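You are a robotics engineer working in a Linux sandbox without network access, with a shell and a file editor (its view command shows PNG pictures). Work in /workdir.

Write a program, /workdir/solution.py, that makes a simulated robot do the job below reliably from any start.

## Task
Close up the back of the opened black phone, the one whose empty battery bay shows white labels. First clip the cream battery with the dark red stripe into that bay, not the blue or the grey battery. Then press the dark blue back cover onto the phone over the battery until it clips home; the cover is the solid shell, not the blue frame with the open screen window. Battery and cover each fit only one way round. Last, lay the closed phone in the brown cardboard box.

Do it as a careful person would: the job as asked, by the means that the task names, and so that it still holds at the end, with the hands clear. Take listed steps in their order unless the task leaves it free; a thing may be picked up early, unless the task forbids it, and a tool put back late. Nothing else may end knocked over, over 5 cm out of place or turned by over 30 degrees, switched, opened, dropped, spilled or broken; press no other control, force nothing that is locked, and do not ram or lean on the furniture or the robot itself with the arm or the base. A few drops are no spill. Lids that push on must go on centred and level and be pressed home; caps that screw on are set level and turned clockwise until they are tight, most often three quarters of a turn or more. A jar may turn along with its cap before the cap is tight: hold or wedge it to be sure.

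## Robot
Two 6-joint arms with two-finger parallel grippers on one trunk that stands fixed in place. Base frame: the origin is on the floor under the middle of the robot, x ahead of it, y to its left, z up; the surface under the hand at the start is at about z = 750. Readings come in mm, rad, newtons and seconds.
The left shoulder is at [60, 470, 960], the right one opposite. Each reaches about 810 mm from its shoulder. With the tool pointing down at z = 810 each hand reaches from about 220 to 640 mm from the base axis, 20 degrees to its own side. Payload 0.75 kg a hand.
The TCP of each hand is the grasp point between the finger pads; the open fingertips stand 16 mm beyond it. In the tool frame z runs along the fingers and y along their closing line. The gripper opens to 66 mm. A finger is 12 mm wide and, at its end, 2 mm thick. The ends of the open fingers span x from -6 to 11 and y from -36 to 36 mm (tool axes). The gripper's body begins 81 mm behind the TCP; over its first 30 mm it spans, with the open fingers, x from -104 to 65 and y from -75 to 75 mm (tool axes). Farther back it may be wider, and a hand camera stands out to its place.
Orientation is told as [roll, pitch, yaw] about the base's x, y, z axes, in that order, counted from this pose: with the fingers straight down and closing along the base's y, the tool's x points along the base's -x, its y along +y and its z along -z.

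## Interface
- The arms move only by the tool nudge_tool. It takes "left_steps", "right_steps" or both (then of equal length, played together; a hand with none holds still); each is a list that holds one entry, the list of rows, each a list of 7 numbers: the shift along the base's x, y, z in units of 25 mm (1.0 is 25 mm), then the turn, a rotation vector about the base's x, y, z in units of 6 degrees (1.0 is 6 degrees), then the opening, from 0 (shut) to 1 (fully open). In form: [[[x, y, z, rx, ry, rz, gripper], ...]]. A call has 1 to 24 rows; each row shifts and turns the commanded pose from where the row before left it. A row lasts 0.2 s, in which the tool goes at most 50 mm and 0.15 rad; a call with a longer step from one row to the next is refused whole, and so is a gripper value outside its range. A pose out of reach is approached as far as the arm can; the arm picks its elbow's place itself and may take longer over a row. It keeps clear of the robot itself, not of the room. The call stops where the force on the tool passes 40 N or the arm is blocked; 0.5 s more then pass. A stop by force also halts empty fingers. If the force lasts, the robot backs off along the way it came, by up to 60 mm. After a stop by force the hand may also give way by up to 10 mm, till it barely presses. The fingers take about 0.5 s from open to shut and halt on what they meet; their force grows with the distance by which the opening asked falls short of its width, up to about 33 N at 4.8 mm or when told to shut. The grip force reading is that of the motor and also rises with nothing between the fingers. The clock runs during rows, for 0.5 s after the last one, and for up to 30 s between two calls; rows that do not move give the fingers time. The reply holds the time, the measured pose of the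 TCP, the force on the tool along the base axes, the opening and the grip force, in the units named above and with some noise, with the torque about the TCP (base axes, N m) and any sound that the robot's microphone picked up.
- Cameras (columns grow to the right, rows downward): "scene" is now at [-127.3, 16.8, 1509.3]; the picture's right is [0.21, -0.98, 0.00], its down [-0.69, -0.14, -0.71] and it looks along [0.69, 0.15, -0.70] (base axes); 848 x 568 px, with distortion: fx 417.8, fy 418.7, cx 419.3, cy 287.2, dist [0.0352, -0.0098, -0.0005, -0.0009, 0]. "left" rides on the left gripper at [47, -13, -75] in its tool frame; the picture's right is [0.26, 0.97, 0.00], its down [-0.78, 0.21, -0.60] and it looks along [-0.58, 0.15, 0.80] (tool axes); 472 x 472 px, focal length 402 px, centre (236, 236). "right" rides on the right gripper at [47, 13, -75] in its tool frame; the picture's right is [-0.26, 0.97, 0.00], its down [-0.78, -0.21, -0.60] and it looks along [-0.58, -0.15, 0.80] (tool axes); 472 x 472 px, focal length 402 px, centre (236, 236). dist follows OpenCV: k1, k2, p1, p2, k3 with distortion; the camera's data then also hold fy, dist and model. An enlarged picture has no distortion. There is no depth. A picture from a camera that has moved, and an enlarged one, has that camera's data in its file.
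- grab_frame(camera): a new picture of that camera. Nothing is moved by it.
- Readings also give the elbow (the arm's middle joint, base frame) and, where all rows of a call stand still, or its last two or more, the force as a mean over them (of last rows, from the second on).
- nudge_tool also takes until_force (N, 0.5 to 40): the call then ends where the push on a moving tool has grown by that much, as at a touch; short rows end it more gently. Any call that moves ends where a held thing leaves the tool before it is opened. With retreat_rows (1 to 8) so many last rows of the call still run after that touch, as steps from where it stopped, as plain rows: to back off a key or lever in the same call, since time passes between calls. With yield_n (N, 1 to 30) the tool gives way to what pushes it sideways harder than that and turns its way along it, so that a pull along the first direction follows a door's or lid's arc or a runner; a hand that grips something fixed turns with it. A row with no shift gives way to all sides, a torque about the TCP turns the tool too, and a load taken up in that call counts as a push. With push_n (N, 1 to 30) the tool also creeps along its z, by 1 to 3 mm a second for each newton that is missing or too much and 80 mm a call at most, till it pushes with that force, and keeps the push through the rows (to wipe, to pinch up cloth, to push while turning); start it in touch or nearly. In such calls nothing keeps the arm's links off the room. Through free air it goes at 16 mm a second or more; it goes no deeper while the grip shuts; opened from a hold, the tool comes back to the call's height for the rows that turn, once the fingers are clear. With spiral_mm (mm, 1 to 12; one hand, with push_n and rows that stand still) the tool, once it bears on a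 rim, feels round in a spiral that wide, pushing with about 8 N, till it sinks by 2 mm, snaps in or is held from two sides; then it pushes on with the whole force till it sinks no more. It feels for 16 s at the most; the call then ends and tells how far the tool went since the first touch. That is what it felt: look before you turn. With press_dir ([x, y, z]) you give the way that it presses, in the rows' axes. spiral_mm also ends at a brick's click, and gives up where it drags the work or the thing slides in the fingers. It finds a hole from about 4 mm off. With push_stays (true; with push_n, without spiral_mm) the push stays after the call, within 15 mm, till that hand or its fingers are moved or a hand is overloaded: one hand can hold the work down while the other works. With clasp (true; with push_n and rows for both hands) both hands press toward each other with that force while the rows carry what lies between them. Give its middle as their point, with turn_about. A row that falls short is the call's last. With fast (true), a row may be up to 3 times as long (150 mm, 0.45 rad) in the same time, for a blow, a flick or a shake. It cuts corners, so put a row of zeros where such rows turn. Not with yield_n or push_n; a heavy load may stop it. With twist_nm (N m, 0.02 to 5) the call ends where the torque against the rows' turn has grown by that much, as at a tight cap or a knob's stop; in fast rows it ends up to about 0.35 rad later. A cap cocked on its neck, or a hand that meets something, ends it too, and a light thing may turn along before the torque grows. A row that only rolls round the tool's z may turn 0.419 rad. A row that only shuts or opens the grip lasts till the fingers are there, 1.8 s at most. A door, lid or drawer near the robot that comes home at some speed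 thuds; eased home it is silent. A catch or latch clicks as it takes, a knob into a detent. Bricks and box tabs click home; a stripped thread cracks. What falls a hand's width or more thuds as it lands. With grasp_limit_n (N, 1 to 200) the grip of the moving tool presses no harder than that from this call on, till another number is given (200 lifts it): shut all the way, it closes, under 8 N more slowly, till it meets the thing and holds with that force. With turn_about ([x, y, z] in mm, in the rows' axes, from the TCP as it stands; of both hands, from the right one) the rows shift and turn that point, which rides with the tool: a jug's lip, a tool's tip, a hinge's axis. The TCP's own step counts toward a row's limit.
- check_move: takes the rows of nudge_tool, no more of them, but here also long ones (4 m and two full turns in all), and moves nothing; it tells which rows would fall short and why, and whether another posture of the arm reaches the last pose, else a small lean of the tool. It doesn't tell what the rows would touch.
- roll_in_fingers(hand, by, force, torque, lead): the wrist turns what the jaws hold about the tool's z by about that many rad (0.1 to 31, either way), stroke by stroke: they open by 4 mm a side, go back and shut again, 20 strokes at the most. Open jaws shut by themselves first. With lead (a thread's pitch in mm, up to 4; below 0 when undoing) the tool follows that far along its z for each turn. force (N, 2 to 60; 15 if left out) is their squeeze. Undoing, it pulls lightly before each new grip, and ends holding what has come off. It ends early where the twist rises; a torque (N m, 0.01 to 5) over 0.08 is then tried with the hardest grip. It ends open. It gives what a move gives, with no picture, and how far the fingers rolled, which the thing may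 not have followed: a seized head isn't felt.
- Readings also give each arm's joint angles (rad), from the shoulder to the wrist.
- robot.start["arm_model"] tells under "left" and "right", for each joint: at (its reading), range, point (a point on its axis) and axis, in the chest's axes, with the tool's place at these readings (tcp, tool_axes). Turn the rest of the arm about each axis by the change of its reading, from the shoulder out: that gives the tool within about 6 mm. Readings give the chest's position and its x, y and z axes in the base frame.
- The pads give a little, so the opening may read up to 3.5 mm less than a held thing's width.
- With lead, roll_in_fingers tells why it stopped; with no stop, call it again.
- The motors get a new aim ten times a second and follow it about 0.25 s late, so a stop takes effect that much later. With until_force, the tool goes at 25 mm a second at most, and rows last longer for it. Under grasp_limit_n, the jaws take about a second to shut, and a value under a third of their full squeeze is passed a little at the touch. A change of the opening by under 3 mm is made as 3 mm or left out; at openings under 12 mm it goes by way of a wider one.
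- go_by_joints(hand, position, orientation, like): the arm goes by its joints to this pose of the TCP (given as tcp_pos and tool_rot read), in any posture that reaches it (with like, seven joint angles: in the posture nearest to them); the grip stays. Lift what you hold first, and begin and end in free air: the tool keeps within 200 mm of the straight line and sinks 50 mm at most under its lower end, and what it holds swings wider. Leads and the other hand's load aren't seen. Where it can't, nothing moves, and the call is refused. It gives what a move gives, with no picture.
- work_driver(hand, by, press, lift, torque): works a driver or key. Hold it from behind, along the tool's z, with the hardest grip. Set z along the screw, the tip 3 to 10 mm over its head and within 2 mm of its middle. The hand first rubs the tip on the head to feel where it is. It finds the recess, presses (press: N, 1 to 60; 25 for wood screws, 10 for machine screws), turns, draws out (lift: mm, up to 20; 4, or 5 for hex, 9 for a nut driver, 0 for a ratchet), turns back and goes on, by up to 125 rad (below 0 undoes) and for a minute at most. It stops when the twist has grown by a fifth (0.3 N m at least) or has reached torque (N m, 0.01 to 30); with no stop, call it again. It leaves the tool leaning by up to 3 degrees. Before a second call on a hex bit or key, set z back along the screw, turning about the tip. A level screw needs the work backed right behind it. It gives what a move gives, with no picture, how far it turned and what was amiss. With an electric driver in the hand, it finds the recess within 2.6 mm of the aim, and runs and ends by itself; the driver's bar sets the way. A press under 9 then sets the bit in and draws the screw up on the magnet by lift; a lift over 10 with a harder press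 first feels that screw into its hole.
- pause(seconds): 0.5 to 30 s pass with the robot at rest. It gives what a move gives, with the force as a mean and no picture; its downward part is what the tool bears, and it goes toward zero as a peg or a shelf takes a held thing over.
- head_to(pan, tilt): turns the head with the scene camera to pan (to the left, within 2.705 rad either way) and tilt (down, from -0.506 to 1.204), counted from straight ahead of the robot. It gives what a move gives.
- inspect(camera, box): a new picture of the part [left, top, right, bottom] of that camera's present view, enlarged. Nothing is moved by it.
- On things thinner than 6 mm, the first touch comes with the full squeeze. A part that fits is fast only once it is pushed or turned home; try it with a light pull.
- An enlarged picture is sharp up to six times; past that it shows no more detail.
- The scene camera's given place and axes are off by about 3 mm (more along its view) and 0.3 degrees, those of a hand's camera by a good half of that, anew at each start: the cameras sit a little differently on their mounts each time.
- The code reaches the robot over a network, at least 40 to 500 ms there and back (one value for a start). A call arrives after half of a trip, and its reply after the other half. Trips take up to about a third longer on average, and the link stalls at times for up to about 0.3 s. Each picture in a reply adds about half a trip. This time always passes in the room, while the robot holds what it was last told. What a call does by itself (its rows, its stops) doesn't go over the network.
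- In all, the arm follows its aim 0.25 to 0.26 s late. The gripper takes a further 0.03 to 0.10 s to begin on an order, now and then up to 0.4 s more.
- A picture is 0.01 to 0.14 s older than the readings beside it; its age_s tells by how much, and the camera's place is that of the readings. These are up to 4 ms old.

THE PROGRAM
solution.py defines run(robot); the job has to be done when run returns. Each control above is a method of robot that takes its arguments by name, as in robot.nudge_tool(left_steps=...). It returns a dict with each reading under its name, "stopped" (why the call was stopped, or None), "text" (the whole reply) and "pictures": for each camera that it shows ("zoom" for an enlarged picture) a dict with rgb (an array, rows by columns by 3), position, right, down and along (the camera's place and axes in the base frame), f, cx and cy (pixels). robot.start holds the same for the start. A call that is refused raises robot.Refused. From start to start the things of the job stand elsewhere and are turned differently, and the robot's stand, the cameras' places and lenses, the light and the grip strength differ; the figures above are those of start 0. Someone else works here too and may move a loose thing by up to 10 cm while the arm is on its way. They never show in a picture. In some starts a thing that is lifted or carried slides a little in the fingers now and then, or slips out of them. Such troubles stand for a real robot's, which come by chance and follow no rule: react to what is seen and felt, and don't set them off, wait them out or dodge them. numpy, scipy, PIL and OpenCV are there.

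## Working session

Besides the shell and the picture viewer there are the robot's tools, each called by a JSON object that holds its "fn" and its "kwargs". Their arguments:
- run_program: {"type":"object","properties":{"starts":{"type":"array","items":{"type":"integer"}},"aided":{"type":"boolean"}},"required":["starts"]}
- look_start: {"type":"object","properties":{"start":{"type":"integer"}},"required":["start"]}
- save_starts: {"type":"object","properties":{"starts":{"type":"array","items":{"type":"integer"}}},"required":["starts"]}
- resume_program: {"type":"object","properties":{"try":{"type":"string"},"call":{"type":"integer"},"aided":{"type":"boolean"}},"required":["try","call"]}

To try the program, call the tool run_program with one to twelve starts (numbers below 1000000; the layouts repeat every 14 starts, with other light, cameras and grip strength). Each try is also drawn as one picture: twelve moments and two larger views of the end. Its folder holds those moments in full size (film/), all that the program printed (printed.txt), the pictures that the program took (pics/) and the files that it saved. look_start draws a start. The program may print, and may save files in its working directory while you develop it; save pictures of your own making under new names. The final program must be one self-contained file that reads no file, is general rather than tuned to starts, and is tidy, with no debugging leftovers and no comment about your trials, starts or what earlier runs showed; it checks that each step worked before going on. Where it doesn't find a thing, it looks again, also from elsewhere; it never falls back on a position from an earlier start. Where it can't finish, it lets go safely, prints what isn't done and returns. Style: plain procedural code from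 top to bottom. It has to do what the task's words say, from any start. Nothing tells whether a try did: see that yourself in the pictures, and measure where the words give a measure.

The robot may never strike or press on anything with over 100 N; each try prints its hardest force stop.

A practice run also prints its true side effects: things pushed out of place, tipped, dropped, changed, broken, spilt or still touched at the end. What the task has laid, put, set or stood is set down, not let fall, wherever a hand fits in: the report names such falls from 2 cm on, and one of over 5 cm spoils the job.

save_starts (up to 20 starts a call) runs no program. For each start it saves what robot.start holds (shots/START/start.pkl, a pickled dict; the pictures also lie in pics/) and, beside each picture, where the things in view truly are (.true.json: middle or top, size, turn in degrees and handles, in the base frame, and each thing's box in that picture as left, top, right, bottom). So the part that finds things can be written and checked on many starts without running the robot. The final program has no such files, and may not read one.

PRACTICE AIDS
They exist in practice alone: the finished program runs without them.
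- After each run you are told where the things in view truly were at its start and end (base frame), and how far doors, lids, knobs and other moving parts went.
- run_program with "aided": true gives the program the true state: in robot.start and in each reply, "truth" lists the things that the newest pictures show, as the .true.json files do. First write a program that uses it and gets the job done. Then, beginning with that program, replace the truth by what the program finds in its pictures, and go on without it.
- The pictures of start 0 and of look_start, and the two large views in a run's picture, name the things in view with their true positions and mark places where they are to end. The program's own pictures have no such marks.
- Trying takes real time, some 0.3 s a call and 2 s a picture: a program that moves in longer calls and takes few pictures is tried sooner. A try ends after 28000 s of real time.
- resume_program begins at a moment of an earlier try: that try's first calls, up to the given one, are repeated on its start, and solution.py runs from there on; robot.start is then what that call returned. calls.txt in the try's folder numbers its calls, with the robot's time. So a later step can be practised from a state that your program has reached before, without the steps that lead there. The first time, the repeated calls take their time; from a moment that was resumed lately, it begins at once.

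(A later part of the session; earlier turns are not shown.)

```bash
cd /workdir && cat src/b_vision.py
```

```text
# ---------------------------------------------------------------- what things look like

# An edge's tint weighs red, green and blue so that the inner side of the edge comes out higher.
TINTS = np.array([[-1 / 3] * 3, [1 / 3] * 3, [0.5, 0.5, -1], [-0.8, -0.5, 1], [0.7, 0.5, -1.1],
                  [0, -1, 0], [0.8, 0, -0.8]])
DARK, LIGHT, CREAM, BLUE, WINDOW, RED, BROWN = range(7)
BAY = (-5.0, 49.0, -17.5, 17.5)


def rim(x0, x1, y0, y1, radius, z, gap=2.0):
    """Points round a rounded rectangle: a row holds a point, its outward normal and its tangent."""
    corners = np.array([(x1 - radius, y1 - radius), (x0 + radius, y1 - radius),
                        (x0 + radius, y0 + radius), (x1 - radius, y0 + radius)])
    rows = []
    for index, (first, last) in enumerate(zip(corners, np.roll(corners, -1, axis=0))):
        side = np.pi / 2 * (index + 1)
        count = int(round(norm(last - first) / gap))
        spots = [(first, side - np.pi / 12 * step) for step in (5, 3, 1) if radius]
        spots += [(first + (step + 1) / (count + 1) * (last - first), side) for step in range(count)]
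        for spot, angle in spots:
            cos, sin = np.cos(angle), np.sin(angle)
            rows.append([spot[0] + radius * cos, spot[1] + radius * sin, z, cos, sin, 0, -sin, cos, 0])
    return np.array(rows)


def stroke(first, last, normal):
    """Rows like those of rim for a straight edge."""
    way = np.subtract(last, first)
    return np.array([[*(first + part * way), *normal, *way / norm(way)] for part in np.linspace(0.1, 0.9, 12)])


def facing(edge, x=None, but_x=None):
    """The part of a rim whose normal has (x) or has not (but_x) this x component."""
    return edge[abs(edge[:, 3] - x) < 0.5] if x else edge[abs(edge[:, 3] - but_x) > 0.5]


def model_of(size, *edges):
    """Each edge is (part, when it shows, tint, rim). The origin is the middle of the top face."""
    rows = np.vstack([edge[3] for edge in edges])
    part, shows, tint = (np.concatenate([[edge[field]] * len(edge[3]) for edge in edges]) for field in range(3))
    return {"size": size, "points": rows[:, :3], "normals": rows[:, 3:6], "tangents": rows[:, 6:],
            "part": part, "shows": shows, "tint": tint}


PHONE_BODY = [("body", "back", DARK, rim(-57, 57, -23.5, 23.5, 6.3, 0)),
              ("body", "front", DARK, rim(-57, 57, -23.5, 23.5, 6.3, -10))]
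BATTERY_MARKS = [("stripe", "always", RED, rim(-23.22, 25.3, -15.56, -6.37, 0, 0)),
                 ("cap", "always", LIGHT, facing(rim(-24.13, 26.5, -16.9, 16.9, 0, 0), x=-1))]
COVER = [("body", "back", BLUE, rim(-59.26, 59.26, -25.73, 25.73, 8.2, 0.45)),
         ("body", "front", BLUE, rim(-59.13, 59.13, -25.6, 25.6, 8.1, -7.7)),
         *[("windows", shows, WINDOW, rim(*window, z)) for shows, z in (("front", 0), ("back", -0.65))
           for window in ((-52.93, -27.2, -19.78, 3.87, 5.3), (-52.91, -29.21, 12.52, 21.34, 3.2))]]
BATTERY_HOME = shift(22, 0, -0.2)
COVER_HOME = shift(0, 0, 1.5)
MODELS = {
    "phone": model_of(
        (114, 47, 10.5), *PHONE_BODY,
        ("bay", "bay wall", DARK, rim(*BAY, 0, 0)),
        ("label", "bay floor", LIGHT, rim(25.9, 46.1, -15.1, 15.1, 0, -5.7)),
        ("plates", "bay floor", LIGHT, rim(5, 22.1, 1.45, 15.05, 0, -5.7, 3)),
        ("plates", "bay floor", LIGHT, rim(5, 22.1, -15.05, -1.45, 0, -5.7, 3))),
    "plain phone": model_of((114, 47, 10.5), *PHONE_BODY),
    "loaded phone": model_of(
        (114, 47, 10.5), *PHONE_BODY,
        *[(part, shows, tint, rows + np.r_[BATTERY_HOME[:3, 3], np.zeros(6)]) for part, shows, tint, rows in BATTERY_MARKS],
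        ("battery", "always", CREAM, facing(rim(-4.5, 48.5, -17, 17, 0, -0.4), but_x=-1))),
    "battery": model_of(
        (53, 34, 5), *BATTERY_MARKS,
        ("body", "back", CREAM, facing(rim(-26.5, 26.26, -16.83, 16.93, 0, -1.5), but_x=-1)),
        ("body", "front", CREAM, facing(rim(-26.5, 26.26, -16.83, 16.93, 0, -3.9), but_x=-1))),
    "cover": model_of((119, 51.5, 7), *COVER),
    "closed phone": model_of((119, 51.5, 12), *COVER),
    "box": model_of(
        (200, 170, 60),
        ("body", "back", BROWN, rim(-100, 100, -85, 85, 0, 0, 5)),
        ("body", "front", BROWN, rim(-100, 100, -85, 85, 0, -60, 5))),
    "open fingers": model_of((12, 71, 0), *[edge for side in (-1, 1) for edge in (
        ("tips", "always", DARK, stroke((8.1, 33 * side, 16.4), (-1.67, 33 * side, 16.4), (0, -side, 1))),
        ("insides", "always", DARK, stroke((-1.67, 33 * side, 16.4), (-9.02, 35.1 * side, -3.6), (0, -side, 0))),
        ("outsides", "always", DARK, stroke((8.1, 35.5 * side, 16.4), (12, 44.6 * side, -3.6), (0, side, 0))))]),
}


def corners_of(size, margin=0.0):
    length, width, height = size
    return np.array([[x * (length / 2 + margin), y * (width / 2 + margin), z]
                     for x in (-1, 1) for y in (-1, 1) for z in (margin, -height)])


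def size_of(name):
    return np.array(MODELS[name]["size"], float)


def finger_corners(side, opening, margin=0.0):
    """Corners of a finger's last 60 mm, in the tool's frame."""
    inner = opening / 2 - margin
    return np.array([[x, side * y, z] for z, xs, ys in (
        (16.4 + margin, (-1.7 - margin, 8.1 + margin), (inner, inner + 2.5 + 2 * margin)),
        (-43.6, (-24 - margin, 20 + margin), (inner, inner + 30 + 2 * margin))) for x in xs for y in ys])


# ---------------------------------------------------------------- pictures

def camera_pose(picture):
    pose = shift(*picture["position"])
    pose[:3, :3] = Rotation.from_matrix(np.transpose([picture[axis] for axis in ("right", "down", "along")])).as_matrix()
    return pose


def view_of(picture, pose):
    rgb = picture["rgb"].astype(np.float32)
    return {"rgb": rgb, "pose": pose, "f": picture["f"], "centre": np.array([picture["cx"], picture["cy"]]),
            "hidden": np.zeros(rgb.shape[:2], np.uint8)}


def project(view, points):
    local = apply(inv(view["pose"]), points)
    return view["centre"] + view["f"] * local[..., :2] / np.maximum(local[..., 2:], 1.0)


def on_plane(view, points, height):
    """Where the lines of sight through the points meet the level plane at this height (x, y)."""
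    sight = view["pose"][:3, 3] - points
    return (points + sight * (height - points[:, 2:]) / sight[:, 2:])[:, :2]


def sample(image, pixels, outside=0):
    """The image's values at an array of pixel places that has two leading axes."""
    places = (pixels - 0.5).astype(np.float32)
    return cv2.remap(image, places[..., 0], places[..., 1], cv2.INTER_LINEAR,
                     borderMode=cv2.BORDER_CONSTANT, borderValue=(outside,) * 3)


def hide(view, corners):
    """Mark the part of the picture that the body with these corners covers."""
    cv2.fillConvexPoly(view["hidden"], cv2.convexHull(project(view, corners).astype(np.int32)), 255)


def showing(view, model, pose):
    """Which of the model's edge points can be seen, as far as the thing's own shape goes."""
    points, shows = model["points"], model["shows"]
    sight = apply(inv(pose), view["pose"][:3, 3]) - points
    toward = np.sum(sight * model["normals"], axis=1) / norm(sight, axis=1)
    x, y, _ = (points - sight * points[:, 2:] / sight[:, 2:]).T
    through_bay = (x > BAY[0] + 0.7) & (x < BAY[1] - 0.7) & (abs(y) < BAY[3] - 0.7)
    return np.select([shows == "back", shows == "front", shows == "bay wall", shows == "bay floor"],
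                     [toward < 0, toward > 0.02, toward < -0.12, through_bay], True)


def find_edges(view, points, tangents, normals, tints, reach):
    """Search reach mm to both sides of each edge point for a step in its tint.

    Gives the normals of the planes of sight through the steps, which points are in view, and which have a step.
    """
    pixels = project(view, points)
    along = project(view, points + 0.5 * tangents) - pixels
    along /= norm(along, axis=1, keepdims=True) + 1e-9
    across = along[:, ::-1] * [-1, 1]
    across *= np.sign(np.sum(across * (project(view, points + 0.5 * normals) - pixels), axis=1, keepdims=True))
    span = max(2.0, reach * view["f"] / np.median(norm(points - view["pose"][:3, 3], axis=1)))
    steps = np.arange(-span - 4, span + 4.01, 0.5)
    line = pixels[:, None] + steps[:, None] * across[:, None]
    colours = np.mean([sample(view["rgb"], line + side * along[:, None]) for side in range(-2, 3)], axis=0)
    slopes = -2 * ndimage.gaussian_filter1d(colours, 1.6, axis=1, order=1)
    slope = np.einsum("nsc,nc->ns", slopes, TINTS[tints])
    slope = np.where(tints[:, None] == WINDOW, np.maximum(slope, abs(slopes.mean(axis=2)) / 2), slope)
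    slope, steps = slope[:, 7:-7], steps[7:-7]
    peaks = (slope[:, 1:-1] > slope[:, :-2]) & (slope[:, 1:-1] >= slope[:, 2:])
    merit = np.where(peaks, slope[:, 1:-1], 0) * np.exp(-0.5 * (steps[1:-1] / span) ** 2)
    best = merit.argmax(axis=1) + 1
    before, peak, after = (slope[np.arange(len(points)), best + step] for step in (-1, 0, 1))
    offset = steps[best] + np.clip(0.25 * (before - after) / np.minimum(before - 2 * peak + after, -1e-6), -0.5, 0.5)
    rays = np.c_[(pixels + offset[:, None] * across - view["centre"]) / view["f"], np.ones(len(points))]
    planes = np.cross(rays, np.c_[along, np.zeros(len(points))]) @ view["pose"][:3, :3].T
    in_view = sample(view["hidden"], line[:, [0, len(line[0]) // 2, -1]], outside=255).max(axis=1) == 0
    return planes / (norm(planes, axis=1, keepdims=True) + 1e-9), in_view, in_view & (merit.max(axis=1) > 0) & (peak > 2.5)


def fit(view, name, guess, loose, reaches, start=None):
    """The pose that lays the model's edges on the picture's, and for each part in view the share that matches.

    loose tells how far off the guess may be: mm along and degrees about the thing's own axes.
    """
    model, pose, eye = MODELS[name], guess if start is None else start, view["pose"][:3, 3]
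    axes = np.kron(np.eye(2), guess[:3, :3])
    stiffness = axes / np.r_[loose[:3], np.radians(loose[3:])] ** 2 @ axes.T
    grain = norm(guess[:3, 3] - eye) / view["f"]
    for reach in reaches:
        planes, in_view, found = find_edges(view, apply(pose, model["points"]), model["tangents"] @ pose[:3, :3].T,
                                            model["normals"] @ pose[:3, :3].T, model["tint"], reach)
        in_view &= showing(view, model, pose)
        found &= in_view
        scale = max(reach / 3, 0.5 * grain)
        for _ in range(5):
            points = apply(pose, model["points"])
            misses = np.sum(planes * (points - eye), axis=1)
            weights = found / (scale ** 2 + misses ** 2) / 4
            jacobian = np.c_[planes, np.cross(points - pose[:3, 3], planes)]
            step = np.linalg.solve(jacobian.T * weights @ jacobian + stiffness,
                                   stiffness @ gap_between(guess, pose) - jacobian.T @ (weights * misses))
            pose = placed(pose[:3, 3] + step[:3], spin(step[3:]) @ pose)
    matched = found & (abs(misses) < max(0.35, grain, reaches[-1] / 2))
    shares = {}
    for part in set(model["part"]):
        visible = in_view[model["part"] == part].sum()
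        if part == "body" or visible >= 12:
            shares[part] = matched[model["part"] == part].sum() / max(20 if part == "body" else 1, visible)
    return pose, shares


def search(view, name, middle, half, yaws, grain, count=3, attitude=np.eye(4)):
    """Likely poses of a thing within half (x, y) of middle, turned from attitude by one of the yaws, the best first."""
    model = MODELS[name]
    border = int(np.ceil((norm(model["size"][:2]) / 2 + model["size"][2] * 1.2) / grain))
    inner = np.ceil(np.divide(half, grain)).astype(int)
    xs, ys = (middle[axis] + grain * np.arange(-inner[axis] - border, inner[axis] + border + 1) for axis in (0, 1))
    pixels = project(view, np.stack(np.broadcast_arrays(xs[:, None], ys, middle[2]), axis=-1))
    blur = 0.5 * grain * view["f"] / norm(middle - view["pose"][:3, 3])
    plane = cv2.GaussianBlur(sample(cv2.GaussianBlur(view["rgb"], (0, 0), blur), pixels), (0, 0), 0.7)
    clear = cv2.erode((sample(view["hidden"], pixels, outside=255) == 0).astype(np.uint8), np.ones((5, 5)))
    responses = {}
    for tint in set(model["tint"]):
        dx, dy = np.gradient(plane @ TINTS[tint].astype(np.float32))
        for way in range(24):
            drop = -dx * np.cos(way * np.pi / 12) - dy * np.sin(way * np.pi / 12)
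            response = np.clip(drop / (np.hypot(dx, dy) + 4), 0, 1) ** 3
            responses[tint, way] = cv2.dilate(np.where(clear, response, 0.15).astype(np.float32), np.ones((2, 2)))
    scores = np.zeros((len(yaws), *(2 * inner + 1)), np.float32)
    for score, yaw in zip(scores, yaws):
        pose = shift(*middle) @ turn(z=yaw) @ attitude
        seen = showing(view, model, pose)
        points, ahead, beside = (on_plane(view, apply(pose, (model["points"] + step)[seen]), middle[2])
                                 for step in (0, model["tangents"], model["normals"]))
        across = (ahead - points)[:, ::-1] * [-1, 1]
        across *= np.sign(np.sum(across * (beside - points), axis=1, keepdims=True))
        cells = np.rint((points - middle[:2]) / grain + 0.5)
        ways = np.rint(np.arctan2(across[:, 1], across[:, 0]) * 12 / np.pi).astype(int) % 24
        for (row, column), tint, way in zip(np.clip(cells.astype(int) + border, 0, 2 * border), model["tint"][seen], ways):
            score += responses[tint, way][row:row + score.shape[0], column:column + score.shape[1]]
        score /= seen.sum()
    peaks = np.argwhere(scores == ndimage.maximum_filter(scores, (5, 9, 9), mode="nearest"))
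    peaks = peaks[np.argsort(-scores[tuple(peaks.T)])[:count]]
    return [shift(xs[row + border], ys[column + border], middle[2]) @ turn(z=yaws[index]) @ attitude
            for index, row, column in peaks]
```

```bash
cd /workdir && cat src/c_room.py src/d_seeing.py
```

```text
# ---------------------------------------------------------------- what stands where

def remember(name, pose):
    """Keep a thing's place as a block (pose of its top, size); the box is kept as its four walls."""
    if name == "box":
        for side in (-1, 1):
            world["bodies"][f"box end {side}"] = (pose @ shift(x=97.5 * side), np.array([5.0, 170, 60]))
            world["bodies"][f"box side {side}"] = (pose @ shift(y=82.5 * side), np.array([200.0, 5, 60]))
    else:
        world["bodies"][name.split()[-1]] = (pose, size_of(name))


def remember_stand(name, pose):
    """A part that lies level well above the bench has something under it."""
    _, width, height = size_of(name)
    if pose[2, 3] - height > BENCH + 20 and tilt_of(pose) < 4:
        world["bodies"][f"{name} stand"] = (level(pose) @ shift(z=-height), np.array([58, width + 4, 45]))


def forget(name):
    world["bodies"].pop(name.split()[-1], None)


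def bodies_but(*names):
    return [body for name, body in world["bodies"].items() if name not in names]


def column(name):
    """The space over and under a thing, as a block."""
    pose, size = world["bodies"][name]
    return shift(z=100) @ level(pose), size + [0, 0, 200]


def clearance(points, bodies):
    """The least distance of the points (the last but one axis) from these blocks."""
    least = np.full(np.shape(points)[:-2], 1000.0)
    for pose, size in bodies:
        local = apply(inv(pose), points) + [0, 0, size[2] / 2]
        least = np.minimum(least, norm(np.maximum(abs(local) - size / 2, 0), axis=-1).min(axis=-1))
    return least


def outline(name):
    """Points round the lower edge of a thing."""
    length, width, height = size_of(name)
    return rim(-length / 2, length / 2, -width / 2, width / 2, 3, -height, 9)[:, :3]


def gripper_points(opening):
    """Points on the fingers and under the rail, the block and the camera of a gripper, in the tool's frame."""
    points = [[x, side * (opening / 2 + thickness), 16.4 - up] for up in range(0, 80, 10) for side in (-1, 1)
              for x in (-1.7 - 0.37 * up, 3.2, 8.1 + 0.3 * up) for thickness in (0, 2.5 + 0.455 * up)]
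    for x0, x1, y, z in ((-30, 30, 75, -81), (-104, -42, 27, -92), (42, 65, 26, -66)):
        points += itertools.product(np.linspace(x0, x1, 6), np.linspace(-y, y, y // 5), [z])
    return np.array(points)


# ---------------------------------------------------------------- finding things

FAR_OFF = [30, 30, 30, 6, 6, 10]
NEAR_BY = [10, 10, 8, 4, 4, 8]
ON_BENCH = [8, 8, 0.7, 0.4, 0.4, 6]
STEADY = [4, 4, 2, 0.4, 0.4, 1.5]
KNOWN = [1.5, 1.5, 1.5, 0.5, 0.5, 0.7]
IN_FINGERS = [6, 0.4, 4, 0.8, 8, 0.5]
NEAR_AREA = (np.array([350.0, 20.0]), np.array([140.0, 250.0]))
FAR_AREA = (np.array([580.0, 0.0]), np.array([170.0, 250.0]))
SIDE_AREAS = [(np.array([400.0, 380.0 * side]), np.array([200.0, 150.0])) for side in (1, -1)]
TIPPED = [turn(x=angle) for angle in (15, -15, 30, -30)] + [turn(y=angle) for angle in (12, -12, 25, -25)]


def merit_of(shares):
    return np.average(list(shares.values()), weights=[1 + (part == "body") for part in shares])


def head_view(corners):
    """An enlarged picture from the head camera that takes in these points."""
    pixels = project(world["head"], corners)
    limit = np.array(world["head"]["rgb"].shape[1::-1])
    box = np.r_[np.clip(pixels.min(axis=0), 0, limit - 20), np.clip(pixels.max(axis=0), 20, limit)]
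    picture = call("inspect", camera="scene", box=[int(edge) for edge in box])["pictures"]["zoom"]
    return view_of(picture, camera_pose(picture))


def area_view(area):
    """An enlarged picture of an area (middle, half size) of the bench."""
    middle, half = area
    return head_view([[*(middle + (half + 30) * [x, y]), z] for x in (-1, 1) for y in (-1, 1) for z in (BENCH, BENCH + 50)])


def hide_arm(view, hand):
    """Mark the part of a head camera's picture that the arm and its load cover."""
    tool, elbow = tool_pose(hand), reading(hand, "elbow")
    cube = 45 * np.array(list(itertools.product((-1, 1), repeat=3)))
    wrist = apply(tool, [0, 0, -200])
    hide(view, np.vstack([apply(tool, gripper_points(FULL_OPEN)), wrist + cube]))
    hide(view, np.vstack([wrist + cube, elbow + cube]))
    if arms[hand]["load"]:
        hide(view, apply(tool @ arms[hand]["held"], corners_of(size_of(arms[hand]["load"]), 6)))


def hand_view(hand):
    """A picture from the hand's camera, placed by the corrected pose of the tool, with the fingers masked."""
    arm = arms[hand]
    picture = call("grab_frame", camera=hand)["pictures"][hand]
    tool = camera_pose(picture) @ inv(arm["given mount"])
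    tool = placed(tool[:3, 3], arm["skew"] @ tool)
    view = view_of(picture, tool @ arm["mount"])
    view["tool"] = tool
    for side in (-1, 1):
        hide(view, apply(tool, finger_corners(side, reading(hand, "opening"), 0.8)))
    return view


def calibrate(hand):
    """Find where the camera really sits on the hand from how it sees the open fingers."""
    arm = arms[hand]
    view = view_of(call("grab_frame", camera=hand)["pictures"][hand], arm["given mount"])
    fits = [fit(view, "open fingers", shift(z=depth), [3, 3, 3, 0.05, 0.05, 0.05], (5, 4, 3, 2, 1.2, 0.8, 0.5))
            for depth in (0, -3, 3)]
    fingers, shares = max(fits, key=lambda entry: merit_of(entry[1]))
    arm["mount"] = inv(fingers) @ arm["given mount"]
    log("calibrated", hand, merit_of(shares))
    return merit_of(shares) > 0.85


def colour_at(view, pose, xs, ys):
    spots = apply(pose, [[[x, y, 0] for x in np.linspace(*xs, 9)] for y in np.linspace(*ys, 9)])
    return np.median(sample(view["rgb"], project(view, spots)).reshape(-1, 3), axis=0) + 1


def has_colours(view, name, pose):
    """Tell the cream battery with its red stripe, the blue cover and the black phone from things of like shape."""
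    if name == "battery":
        cream, stripe = colour_at(view, pose, (-18, 24), (-4, 15)), colour_at(view, pose, (-20, 24), (-14, -8))
        return stripe[0] / stripe[1] > 1.12 * cream[0] / cream[1] and cream[1] > 1.15 * stripe[1]
    if name in ("cover", "closed phone"):
        shell = colour_at(view, pose, (-20, 50), (-20, 20))
        return shell[2] > 1.25 * shell[0]
    return True


def spot(view, name, area):
    """The pose of a thing that lies in the area, level or tipped, or None."""
    big = name == "box"
    middle = np.array([*area[0], BENCH + (60 if big else 22)])
    best, best_merit = None, 0.68
    for attitude in [np.eye(4)] + ([] if big else TIPPED):
        for guess in search(view, name, middle, area[1], np.arange(0, 360, 4), 4 if big else 2, 4, attitude):
            pose, shares = fit(view, name, guess, [10, 10, 4, 3, 3, 10] if big else FAR_OFF,
                               (10, 6, 4, 3, 2) if big else (4, 3, 2, 1.2, 0.8, 0.8))
            if merit_of(shares) > best_merit and BENCH - 15 < pose[2, 3] < BENCH + 80 and has_colours(view, name, pose):
                best, best_merit = pose, merit_of(shares)
                note(view, name, pose, shares)
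        if best_merit > 0.8:
            break
    return best


def locate(view, name, guess, loose, span):
    """The best fit of a thing in a hand's picture, from the guess, a search span mm round it, and shaken starts."""
    guesses = [guess]
    for rise in (0, -9, 9) if span else ():
        guesses += search(view, name, guess[:3, 3] + [0, 0, rise], (span, span), np.arange(-15, 16, 3), 1.5, 2,
                          placed([0, 0, 0], guess))
    fits = [(*fit(view, name, start, loose, (5, 4, 3, 2, 1.2, 0.8, 0.5)), start) for start in guesses]
    pose, shares, guess = max(fits, key=lambda entry: merit_of(entry[1]))
    sight = (pose[:3, 3] - view["pose"][:3, 3]) / norm(pose[:3, 3] - view["pose"][:3, 3])
    for shake in np.random.default_rng(0).normal(size=(24, 7)):
        if merit_of(shares) > 0.97:
            break
        jolt = shake[:6] * np.minimum(loose, 3) / 2
        start = shift(*sight * shake[6] * min(loose[2], 3)) @ pose @ shift(*jolt[:3]) @ turn(*jolt[3:])
        other = fit(view, name, guess, loose, (2.5, 1.8, 1.2, 0.8, 0.5), start)
        if merit_of(other[1]) > merit_of(shares) + 0.02:
            pose, shares = other
    return pose, shares


def look(hand, name, guess, loose=NEAR_BY, span=0, held=None, least=0.6):
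    """Where the hand's camera sees a thing, and the view; held is the name and grip of what blocks the view."""
    view = hand_view(hand)
    if held:
        hide(view, apply(view["tool"] @ held[1], corners_of(size_of(held[0]), 1.0)))
    pose, shares = locate(view, name, guess, loose, span)
    note(view, name, pose, shares, (guess, loose, span))
    if merit_of(shares) < least:
        raise Trouble(f"the {name} is not where the {hand} hand expects it")
    return pose, view


def learn_skew(hand, view, seen, lying):
    """Correct the tool's orientation so that a thing seen in the view lies as it is known to; gives its new pose."""
    change = shift(*view["tool"][:3, 3]) @ placed([0, 0, 0], lying @ inv(seen)) @ shift(*-view["tool"][:3, 3])
    arms[hand]["skew"] = placed([0, 0, 0], change) @ arms[hand]["skew"]
    return change @ seen
```

```bash
cd /workdir && cat src/e_handling.py
```

```text
# ---------------------------------------------------------------- handling

def grip_at(x, depth, turned=False, lean=0.0):
    """The tool's pose in a thing's frame, with the fingertips astride it at x and depth mm under its top."""
    return shift(x, 0, -depth) @ turn(z=180 * turned) @ turn(y=lean) @ shift(3.2, 0, 16.4) @ DOWN


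def outward(hand, pose):
    way = pose[:2, 3] - [60, 470 * SIDE[hand]]
    return way / norm(way)


def before(hand, goal, height):
    """A pose on the slanting way down to goal, along which no joint has to turn back."""
    x, y = outward(hand, goal)
    return shift(*height * np.array([-0.35 * x - 0.2 * y * SIDE[hand], -0.35 * y + 0.2 * x * SIDE[hand]])) @ goal @ shift(z=-height)


def set_opening(hand, opening):
    arms[hand]["opening"] = min(opening, FULL_OPEN)
    play(hand, still_rows(hand, 2))


def rise(hand, height, pace=10.0):
    move(hand, shift(z=height) @ tool_pose(hand), pace)


def park(hand):
    """Take the empty hand up and out of the head camera's view."""
    rest = shift(250, SIDE[hand] * 330, 960) @ DOWN
    if norm(tool_pose(hand)[:3, 3] - rest[:3, 3]) > 40:
        if tool_pose(hand)[2, 3] < BENCH + 90:
            rise(hand, BENCH + 110 - tool_pose(hand)[2, 3], 20)
        move(hand, rest, 35)


def lookouts(name):
    """Views in which to seek a thing, each with its area: with the head first, then with each hand from above."""
    for area in [FAR_AREA, NEAR_AREA] if name == "box" else [NEAR_AREA, FAR_AREA]:
        yield area_view(area), area
    for area in SIDE_AREAS:
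        yield area_view(area), area
    for hand in HANDS:
        set_opening(hand, FULL_OPEN)
        for x in (180, 320):
            move(hand, shift(x, SIDE[hand] * 90, 960) @ DOWN, 35)
            yield hand_view(hand), (np.array([x + 80.0, SIDE[hand] * 90]), np.array([130.0, 130.0]))
        park(hand)


def find(name):
    """Seek a thing with both hands out of the way."""
    for hand in HANDS:
        park(hand)
    for view, area in lookouts(name):
        pose = spot(view, name, area)
        if pose is not None:
            if name != "box" and "tool" not in view:
                view = head_view(apply(pose, corners_of(size_of(name), 15)))
                pose, shares = locate(view, name, pose, FAR_OFF, 0)
                note(view, name, pose, shares, tag=true_pose(name))
            remember(name, pose)
            return pose
    raise Trouble(f"the {name} is nowhere to be seen")


def finger_room(hand, name, tool, opening):
    """How far the gripper keeps from other things on its slanting way down to tool; what the thing lies on is let off."""
    points = [apply(before(hand, tool, height), gripper_points(opening)) for height in (3, 12, 24, 40)]
    return clearance(np.vstack(points), bodies_but(name.split()[-1]))


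def choose_grip(name, pose, goal, depth, hands, turns):
    """The hand and grip that bring a thing from pose to goal with the fingers clear, or None; the first hand is preferred."""
    length, width, _ = size_of(name)
    options = []
    for hand, turned, x in itertools.product(hands, turns, length * np.array([0, -0.12, 0.12, -0.24, 0.24, -0.34, 0.34])):
        grip = grip_at(x, depth, turned)
        stops = [joints_for(hand, stop) for stop in (pose @ grip, before(hand, pose @ grip, 45), shift(z=5) @ goal @ grip)]
        room = finger_room(hand, name, pose @ grip, min(width + 15, FULL_OPEN))
        if room > 2 and all(stop is not None for stop in stops):
            cost = 4 * hands.index(hand) + 2 * abs(stops[2][5] - stops[0][5]) + 0.15 * abs(x) + 2 * max(0, 10 - room)
            options.append((cost, hand, grip))
    return min(options, key=lambda option: option[0])[1:] if options else None


def sight(hand, name, pose, tool):
    """Bring the open hand to the pose tool and find there a thing that lies about at pose."""
    set_opening(hand, size_of(name)[1] + 15)
    if tool_pose(hand)[2, 3] < BENCH + 70:
        rise(hand, BENCH + 85 - tool_pose(hand)[2, 3], 20)
    move(hand, tool, 30)
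    seen, view = look(hand, name, pose, span=25)
    if norm(seen[:3, 3] - pose[:3, 3]) > 22 or norm(rotvec(seen @ inv(pose))) > 0.25:
        raise Trouble(f"the {name} has been moved")
    if name not in PARTS and tilt_of(pose) < 3 and tilt_of(seen) < 8:
        return learn_skew(hand, view, seen, level(pose))
    return seen


def pick_up(hand, name, pose, grip, tolerance):
    """Take a thing that lies about at pose; tolerance is how far (x, y, z) the fingers may be off the grip."""
    pose = sight(hand, name, pose, before(hand, pose @ grip, 55) @ shift(x=max(0, size_of(name)[0] / 2 - 35)))
    for _ in range(6):
        for height in (22, 9, 0):
            move(hand, before(hand, pose @ grip, height), 5)
            pose, view = look(hand, name, pose)
        miss = (inv(pose) @ view["tool"] @ inv(grip))[:3, 3]
        log("miss", miss)
        if np.all(abs(miss) < tolerance):
            break
        move(hand, before(hand, pose @ grip, 35), 10)
    else:
        raise Trouble(f"the fingers do not come to the right place at the {name}")
    arms[hand].update(load=name, held=inv(shift(miss[0], 0, miss[2]) @ grip), source=pose)
    forget(name)
    set_opening(hand, 0)
    if abs(reading(hand, "opening") + 1 - size_of(name)[1]) > 3.5:
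        raise Trouble(f"the fingers missed the {name}")
    rise(hand, 16, 6)
    return in_hand(hand)


def in_hand(hand):
    """Measure anew how the load sits in the fingers: its pose in the tool's frame."""
    arm = arms[hand]
    if reading(hand, "opening") < size_of(arm["load"])[1] - 5:
        raise Trouble(f"the {arm['load']} has slipped out of the fingers")
    pose, view = look(hand, arm["load"], tool_pose(hand) @ arm["held"], IN_FINGERS)
    arm["held"] = inv(view["tool"]) @ pose
    return arm["held"]


def carry(hand, goal):
    """Bring the tool with its load to goal, no higher than it takes to clear what stands in the way."""
    arm = arms[hand]
    way = [joints_now(hand)] + way_to(hand, goal, 16)
    points = np.vstack([apply(arm["held"], outline(arm["load"])), gripper_points(reading(hand, "opening"))])
    heights = np.arange(0, 130, 4)
    needs = []
    for angles in way:
        pose = forward(hand, angles)[0]
        lifted = apply(placed(pose[:3, 3], arm["skew"] @ pose), points) + heights[:, None, None] * [0, 0, 1]
        blocked = (clearance(lifted, bodies_but()) < 11) | (lifted[..., 2].min(axis=1) < BENCH + 11)
        needs.append(heights[blocked].max(initial=-4) + 4)
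    steps = np.arange(len(way))
    lifts = (needs - 12 * np.maximum(abs(steps[:, None] - steps) - 1, 0)).max(axis=1)
    log("lifts", lifts)
    stops = [(way[0], lift) for lift in range(12, lifts[0], 12)] + list(zip(way, lifts))
    stops += [(way[-1], lift) for lift in range(0, lifts[-1], 12)[::-1]]
    follow(hand, [moved_to(hand, angles, forward(hand, angles)[0][:3, 3] + [0, 0, lift]) for angles, lift in stops])
    return in_hand(hand)


def press(hand, most):
    """Bear down until something snaps or the hand stands with a push of most newtons, then ease off."""
    snaps = world["snaps"]
    for _ in range(25):
        height = tool_pose(hand)[2, 3]
        push = bear_down(hand, 3.0)
        log("press", reading(hand, "contact_force"), tool_pose(hand)[:3, 3])
        standing = height - tool_pose(hand)[2, 3] < 1.0
        if (push >= most and standing) or norm(reading(hand, "contact_force")) > 33 or world["snaps"] > snaps:
            break
    ease_off(hand)


def let_go(hand, wider=12.0):
    set_opening(hand, reading(hand, "opening") + wider)
    arms[hand]["load"] = None
    rise(hand, 24, 8)


def set_down(hand, place):
    """Lay the load down at place."""
    held = carry(hand, before(hand, place @ inv(arms[hand]["held"]), 18))
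    move(hand, before(hand, place @ inv(held), 3), 5)
    press(hand, 8)
    let_go(hand)


def drag_clear(name, pose):
    """Slide a thing that leaves no room for the fingers into the open, with the fingertips on its top."""
    others = bodies_but(name.split()[-1])
    options = []
    for angle in range(0, 360, 20):
        stride = 45 * turn(z=angle)[:3, 0]
        rooms = [clearance(apply(shift(*part * stride) @ pose, outline(name)), others) for part in (0, 0.3, 1)]
        off_middle = np.maximum(0, abs(pose[:2, 3] + stride[:2] - [300, 0]) - [25, 170]).sum()
        options.append((off_middle - min(rooms[2], 35) + 3 * max(0, min(rooms[0], 8) - rooms[1]), stride))
    stride = min(options, key=lambda option: option[0])[1]
    options = []
    for hand, x, y, yaw in itertools.product(HANDS, (0, -0.25, 0.25), (0, -0.2, 0.2), range(0, 360, 45)):
        grip = shift(*size_of(name) * [x, y, 0]) @ turn(z=yaw) @ grip_at(0, 0)
        stops = [joints_for(hand, stop @ pose @ grip) for stop in (np.eye(4), shift(*stride))]
        if all(stop is not None and stop[2] > STRETCHED for stop in stops):
            room = finger_room(hand, name, pose @ grip, 8)
            options.append((15 * (abs(x) + abs(y)) + abs(stops[0][5]) + 2 * max(0, 12 - room), hand, grip))
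    if not options:
        raise Trouble(f"no hand reaches the {name}")
    _, hand, grip = min(options, key=lambda option: option[0])
    log("drag", name, hand, stride, desc(grip))
    pose = sight(hand, name, pose, before(hand, pose @ grip, 55))
    set_opening(hand, 8)
    for height in (15, 2, -8):
        move(hand, before(hand, pose @ grip, height), 5)
    move(hand, shift(*stride + [0, 0, -8]) @ tool_pose(hand), 4)
    rise(hand, 40)
```

```bash
cd /workdir && cat src/f_job.py src/g_run.py
```

```text
# ---------------------------------------------------------------- the job

WORK_PLACE = shift(280, -30, BENCH) @ turn(z=-90)
BOX_DEPTH = 6.5
# fits: 1 goes into the phone, -1 goes over it. tilt: roll and pitch while a corner is tucked in, with dip to go.
PARTS = {
    "battery": {"phone": "phone", "home": BATTERY_HOME, "fits": 1, "hand": "right", "turned": True,
                "depth": 2.8, "tolerance": (3, 2.5, 0.9), "tilt": (10, 11), "dip": 1.3,
                "stops": ((-14, -8, 30), (-9, -5.5, 18), (-6, -4, 10)), "seated": (2.2, 5, 12),
                "aside": shift(275, -165, BENCH) @ turn(z=-60)},
    "cover": {"phone": "loaded phone", "home": COVER_HOME, "fits": -1, "hand": "left", "turned": False,
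              "depth": 5.0, "tolerance": (4, 3, 1.3), "tilt": (8, 3.2), "dip": 0.8,
              "stops": ((-100, -18, 32), (-40, -13, 19), (-9, -7, 11)), "seated": (8, 3.5, 3.5),
              "aside": shift(275, 130, BENCH) @ turn(z=-60)},
}


def room_at(name, place):
    """How much room a thing and the open fingers round it would have at place."""
    points = np.vstack([outline(name), apply(grip_at(0, 6), gripper_points(FULL_OPEN))])
    return clearance(apply(place, points), bodies_but(name.split()[-1]))


def free_place(name):
    """A place on the bench with room round it, near the one that suits the thing best."""
    best = shift(z=size_of(name)[2]) @ (PARTS[name]["aside"] if name in PARTS else WORK_PLACE)
    places = [shift(x, y) @ best for x in range(-10, 31, 5) for y in range(-40, 31, 5)]
    return max(places, key=lambda place: min(room_at(name, place), 25) - 0.2 * norm(place[:3, 3] - best[:3, 3]))


def put_in_free_place(name, pose):
    """Move a thing to where both the hands and the head camera get at it well; gives its new pose."""
    place = free_place(name)
    part = PARTS.get(name, {"depth": 6, "hand": "right", "tolerance": (5, 3, 2)})
    choice = choose_grip(name, pose, place, part["depth"], (part["hand"], other(part["hand"])), (False, True))
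    if not choice:
        drag_clear(name, pose)
        raise Trouble(f"the {name} left no room for the fingers")
    hand, grip = choice
    log("lay out", name, hand, place[:3, 3], grip[:3, 3])
    pick_up(hand, name, pose, grip, part["tolerance"])
    set_down(hand, place)
    pose, _ = look(hand, name, place, span=15)
    remember(name, pose)
    return pose


def tuck_poses(hand, name, phone):
    """Poses of a leaning part in the phone's frame: on its way down, with one corner dipped in, and drawn to both walls.

    The strokes lead away from the shoulder, as the way down does.
    """
    part = PARTS[name]
    ways = np.where(outward(hand, phone) @ phone[:2, :2] < 0, -1, 1)
    sides = ways * part["fits"]
    corner = size_of(name) * [*sides / 2, -1]
    tilt = turn(y=sides[0] * part["tilt"][1]) @ turn(x=-sides[1] * part["tilt"][0])
    return [part["home"] @ shift(*corner + [x * ways[0], y * ways[1], z + part["dip"]]) @ tilt @ shift(*-corner)
            for x, y, z in (*part["stops"], (-3, -3, 0), (-3, 1.5, 0), (1.5, 1.5, 0))]


def rehearse(hand, name, phone, poses, grip):
    """Go the way down to the phone with the empty hand; gives the phone's pose as seen from each stop."""
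    model = PARTS[name]["phone"]
    phone = sight(hand, model, phone, before(hand, phone @ poses[0] @ grip, 15))
    sightings = []
    for pose in poses[:3]:
        move(hand, phone @ pose @ grip, 5)
        phone, _ = look(hand, model, phone, STEADY if sightings else NEAR_BY)
        sightings.append(phone)
    remember("phone", phone)
    return sightings


def tuck_in(hand, name, poses, sightings):
    """Put the held part in its place on the phone and let go."""
    arm, model = arms[hand], PARTS[name]["phone"]
    carry(hand, sightings[0] @ poses[0] @ inv(arm["held"]))
    seen, _ = look(hand, model, sightings[0], ON_BENCH, 25, (name, arm["held"]))
    log("moved", desc(inv(sightings[0]) @ seen))
    moved = seen @ inv(sightings[0]) if norm(seen[:2, 3] - sightings[0][:2, 3]) > 2 else np.eye(4)
    for pose, sighting in zip(poses[1:3], sightings[1:]):
        move(hand, moved @ sighting @ pose @ inv(arm["held"]), 5)
        in_hand(hand)
        seen, _ = look(hand, "plain phone", moved @ sighting, KNOWN, held=(name, arm["held"]), least=0)
        moved = seen @ inv(sighting)
        log("moved", desc(inv(sighting) @ seen))
    phone = moved @ sightings[-1]
    remember("phone", phone)
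    for pose in poses[3:]:
        move(hand, phone @ pose @ inv(arm["held"]), 3)
        log(off_plan(hand, name, phone, pose))
    let_go(hand)


def lay_on_phone(name, pose):
    """Bring the phone to the work place if need be, and lay a part on it; gives the pose that the part should have."""
    part = PARTS[name]
    hand, phone = part["hand"], find(part["phone"])
    offset = inv(WORK_PLACE) @ phone
    if not (-18 < offset[1, 3] < 40 and -38 < offset[0, 3] < 50 and norm(rotvec(offset)) < 0.2 and room_at("phone", phone) > 6):
        phone = put_in_free_place(part["phone"], phone)
    choice = choose_grip(name, pose, phone @ part["home"], part["depth"], (hand,), (part["turned"],))
    if not choice or abs(choice[1][0, 3]) > 0.2 * size_of(name)[0] + 3.2:
        put_in_free_place(name, pose)
        raise Trouble(f"the {name} lay awkwardly for the {hand} hand")
    grip = choice[1]
    park(other(hand))
    poses = tuck_poses(hand, name, phone)
    sightings = rehearse(hand, name, phone, poses, grip)
    pick_up(hand, name, pose, grip, part["tolerance"])
    tuck_in(hand, name, poses, sightings)
    return world["bodies"]["phone"][0] @ part["home"]


def seat_of(name, guess):
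    """Look at a part on the phone; gives its pose, and whether it lies in its place there."""
    part, phone = PARTS[name], world["bodies"]["phone"][0]
    pose, view = look(part["hand"], name, guess, span=10)
    if name == "battery":
        hide(view, apply(pose, corners_of(size_of(name), 1.0)))
        phone, shares = locate(view, "plain phone", phone, ON_BENCH, 10)
        note(view, "plain phone", phone, shares)
        remember("phone", phone)
    seat = inv(phone @ part["home"]) @ pose
    log("SEAT", name, desc(seat), truth(name))
    return pose, np.all(np.array([norm(seat[:2, 3]), abs(seat[2, 3]), tilt_of(seat)]) < part["seated"])


def press_home(name, pose):
    """Press on a part that lies in its place on the phone until it is heard to clip in."""
    hand = PARTS[name]["hand"]
    set_opening(hand, 14)
    for x in size_of(name)[0] * np.array([0, 0.28, -0.2]):
        grip = grip_at(x, 0, PARTS[name]["turned"])
        move(hand, before(hand, pose @ grip, 18), 10)
        move(hand, before(hand, pose @ grip, 2), 5)
        press(hand, 28)
        rise(hand, 20, 8)
        if world["snaps"]:
            break
    set_opening(hand, FULL_OPEN)


def fit_part(name):
    """Lay a part on the phone unless it lies there already, and clip it in; if it lies wrongly, take it off again."""
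    part, pose = PARTS[name], find(name)
    if "phone" not in world["bodies"] or clearance(apply(pose, outline(name)), [column("phone")]) > 1:
        pose = lay_on_phone(name, pose)
    elif np.all(abs(gap_between(world["bodies"]["phone"][0] @ part["home"], pose)) < [12, 12, 15, 0.3, 0.3, 0.15]):
        pose = sight(part["hand"], name, pose, before(part["hand"], level(pose) @ grip_at(0, 0, part["turned"]), 30))
    else:
        put_in_free_place(name, pose)
        pose = lay_on_phone(name, find(name))
    pose, seated = seat_of(name, pose)
    keep(name + "_tucked")
    if seated and not world["snaps"]:
        press_home(name, level(pose))
        pose, seated = seat_of(name, pose)
    if not (seated and world["snaps"]):
        put_in_free_place(name, pose)
        raise Trouble(f"the {name} did not clip in")
    forget(name)


def plan_laying(box):
    """The hand, the tool's last pose in the box and the grip's offset that lay the phone there with room all round.

    The tool leans outward to reach that far, and its long block points back over the near wall.
    """
    walls = [body for name, body in world["bodies"].items() if name.startswith("box")]
    grid = np.array(list(itertools.product(range(-32, 33, 8), range(-32, 33, 8), (0, 8, 15))))
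    spots = apply(box, grid + [0, 0, -46])
    options = []
    for hand, lean, swing in itertools.product(HANDS, range(10, 44, 3), range(-39, 66, 8)):
        back = -outward(hand, box)
        place = placed([0, 0, 0], box) @ turn(z=np.degrees(np.arctan2(back[1], back[0])) + SIDE[hand] * swing - yaw_of(box))
        tool = place @ grip_at(0, BOX_DEPTH, lean=lean)
        wrists = spots + tool[:3, 3] - 200 * (inv(arms[hand]["skew"]) @ tool)[:3, 2]
        stretch = norm(wrists[:, :2] - [60, 470 * SIDE[hand]], axis=1)
        reached = np.flatnonzero(stretch < 584)
        points = apply(tool, gripper_points(58))
        hand_room = clearance(points[points[:, 2] < 70] + spots[reached, None], walls)
        for offset in (0, 15, 30):
            phone_room = clearance(apply(place @ shift(-offset), outline("closed phone")) + spots[reached, None], walls)
            costs = (0.6 * lean + 0.15 * offset + grid[reached, 2] + 22 * (swing < 9) + 6 * (hand == "right")
                     + 0.25 * np.maximum(0, stretch[reached] - 545)
                     + 2.5 * np.maximum(0, 24 - phone_room) + 2.5 * np.maximum(0, 17 - hand_room))
            options += [(cost, hand, shift(*spots[index]) @ tool, offset)
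                        for cost, index, clear in zip(costs, reached, (phone_room > 11) & (hand_room > 4)) if clear]
    for _, hand, tool, offset in sorted(options, key=lambda option: option[0]):
        if all(joints_for(hand, shift(z=up) @ tool) is not None for up in (-8, 100)):
            return hand, tool, offset
    raise Trouble("no hand reaches into the box")


def lies_in(box, phone):
    pose = inv(box) @ phone
    return np.all(abs(pose[:2, 3]) < size_of("box")[:2] / 2 - 20) and pose[2, 3] < -25 and tilt_of(pose) < 10


def box_phone():
    """Lay the closed phone in the box: its low end meets the floor first, then it turns level between the fingertips."""
    box = find("box")
    phone = find("closed phone")
    if lies_in(box, phone):
        return
    hand, tool, offset = plan_laying(box)
    log("laying", hand, desc(inv(box) @ tool @ inv(grip_at(0, BOX_DEPTH))), offset, joints_for(hand, tool).round(3).tolist())
    grips = [grip_at(offset, BOX_DEPTH), grip_at(-offset, BOX_DEPTH, turned=True)]
    grips = [grip for grip in grips if joints_for(hand, phone @ grip) is not None]
    if not grips:
        raise Trouble(f"the {hand} hand does not reach the closed phone")
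    grip = min(grips, key=lambda entry: abs(joints_for(hand, phone @ entry)[5] - joints_for(hand, tool)[5]))
    held = pick_up(hand, "closed phone", phone, grip, (5, 3, 1.6))
    hang = (60 - offset) * np.sin(np.radians(tilt_of(inv(box) @ tool @ held)))
    carry(hand, shift(z=68 + hang) @ tool)
    view = area_view(FAR_AREA)
    hide_arm(view, hand)
    seen, shares = fit(view, "box", box, [10, 10, 1, 0.5, 0.5, 10], (8, 5, 3, 2))
    note(view, "box", seen, shares)
    if merit_of(shares) < 0.6 or norm((inv(box) @ seen)[:2, 3]) > 7 or abs(yaw_of(inv(box) @ seen)) > 5:
        raise Trouble("the box is no longer where it was")
    for height in np.arange(hang + 4, -9, -7):
        move(hand, shift(z=height) @ tool, 10 if height > hang else 4)
        slope = tilt_of(inv(box) @ tool_pose(hand) @ in_hand(hand))
        log("down", round(height), "slope", round(slope, 1), reading(hand, "contact_force"), tool_pose(hand)[:3, 3] - tool[:3, 3], joints_now(hand)[1:3].round(3).tolist())
        if slope < 4:
            break
    pose = tool_pose(hand) @ arms[hand]["held"]
    let_go(hand, 7.5)
    pose, _ = look(hand, "closed phone", pose)
    log("lies", desc(inv(box) @ pose))
    if not lies_in(box, pose):
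        raise Trouble("the phone does not lie flat in the box")


# ---------------------------------------------------------------- the run

def look_round():
    """Turn the head to the bench, check both hand cameras, and note what stands where."""
    for hand in HANDS:
        park(hand)
    call("head_to", pan=0.0, tilt=1.0)
    picture = call("grab_frame", camera="scene")["pictures"]["scene"]
    world["head"] = view_of(picture, camera_pose(picture))
    for hand in HANDS:
        calibrate(hand)
    for name in PARTS:
        remember_stand(name, find(name))
    find("box")


def clear_hands():
    """Lay down whatever is still held, and take both hands away."""
    for hand in HANDS:
        name = arms[hand]["load"]
        if name and reading(hand, "opening") > size_of(name)[1] - 5:
            set_down(hand, free_place(name))
        arms[hand]["load"] = None
        park(hand)


ATTEMPTS = 12
STEPS = [("find the things", look_round),
         ("clip the battery into the phone", lambda: fit_part("battery")),
         ("press the back cover home", lambda: fit_part("cover")),
         ("lay the phone in the box", box_phone),
         ("take the hands away", clear_hands)]


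def begin(robot):
    world.update(robot=robot, readings=robot.start)
    for hand in HANDS:
        mount = inv(read_pose(hand)) @ camera_pose(robot.start["pictures"][hand])
        arms[hand].update({"skew": np.eye(4), "lead": np.zeros(6), "opening": FULL_OPEN, "load": None,
                           "given mount": mount, "mount": mount})


def work(robot, first=0):
    for index, (text, step) in list(enumerate(STEPS))[first:]:
        log("STEP", text)
        world["snaps"] = 0
        for attempt in range(ATTEMPTS):
            try:
                if attempt:
                    keep("trouble", step=index)
                    clear_hands()
                step()
                break
            except (Trouble, robot.Refused) as trouble:
                print(f"Trouble while trying to {text}: {trouble}")
                log(truth())
        else:
            print("Not done:", ", ".join(text for text, _ in STEPS[index:]))
            return
        keep(f"step{index}")
    print("Done.")
```

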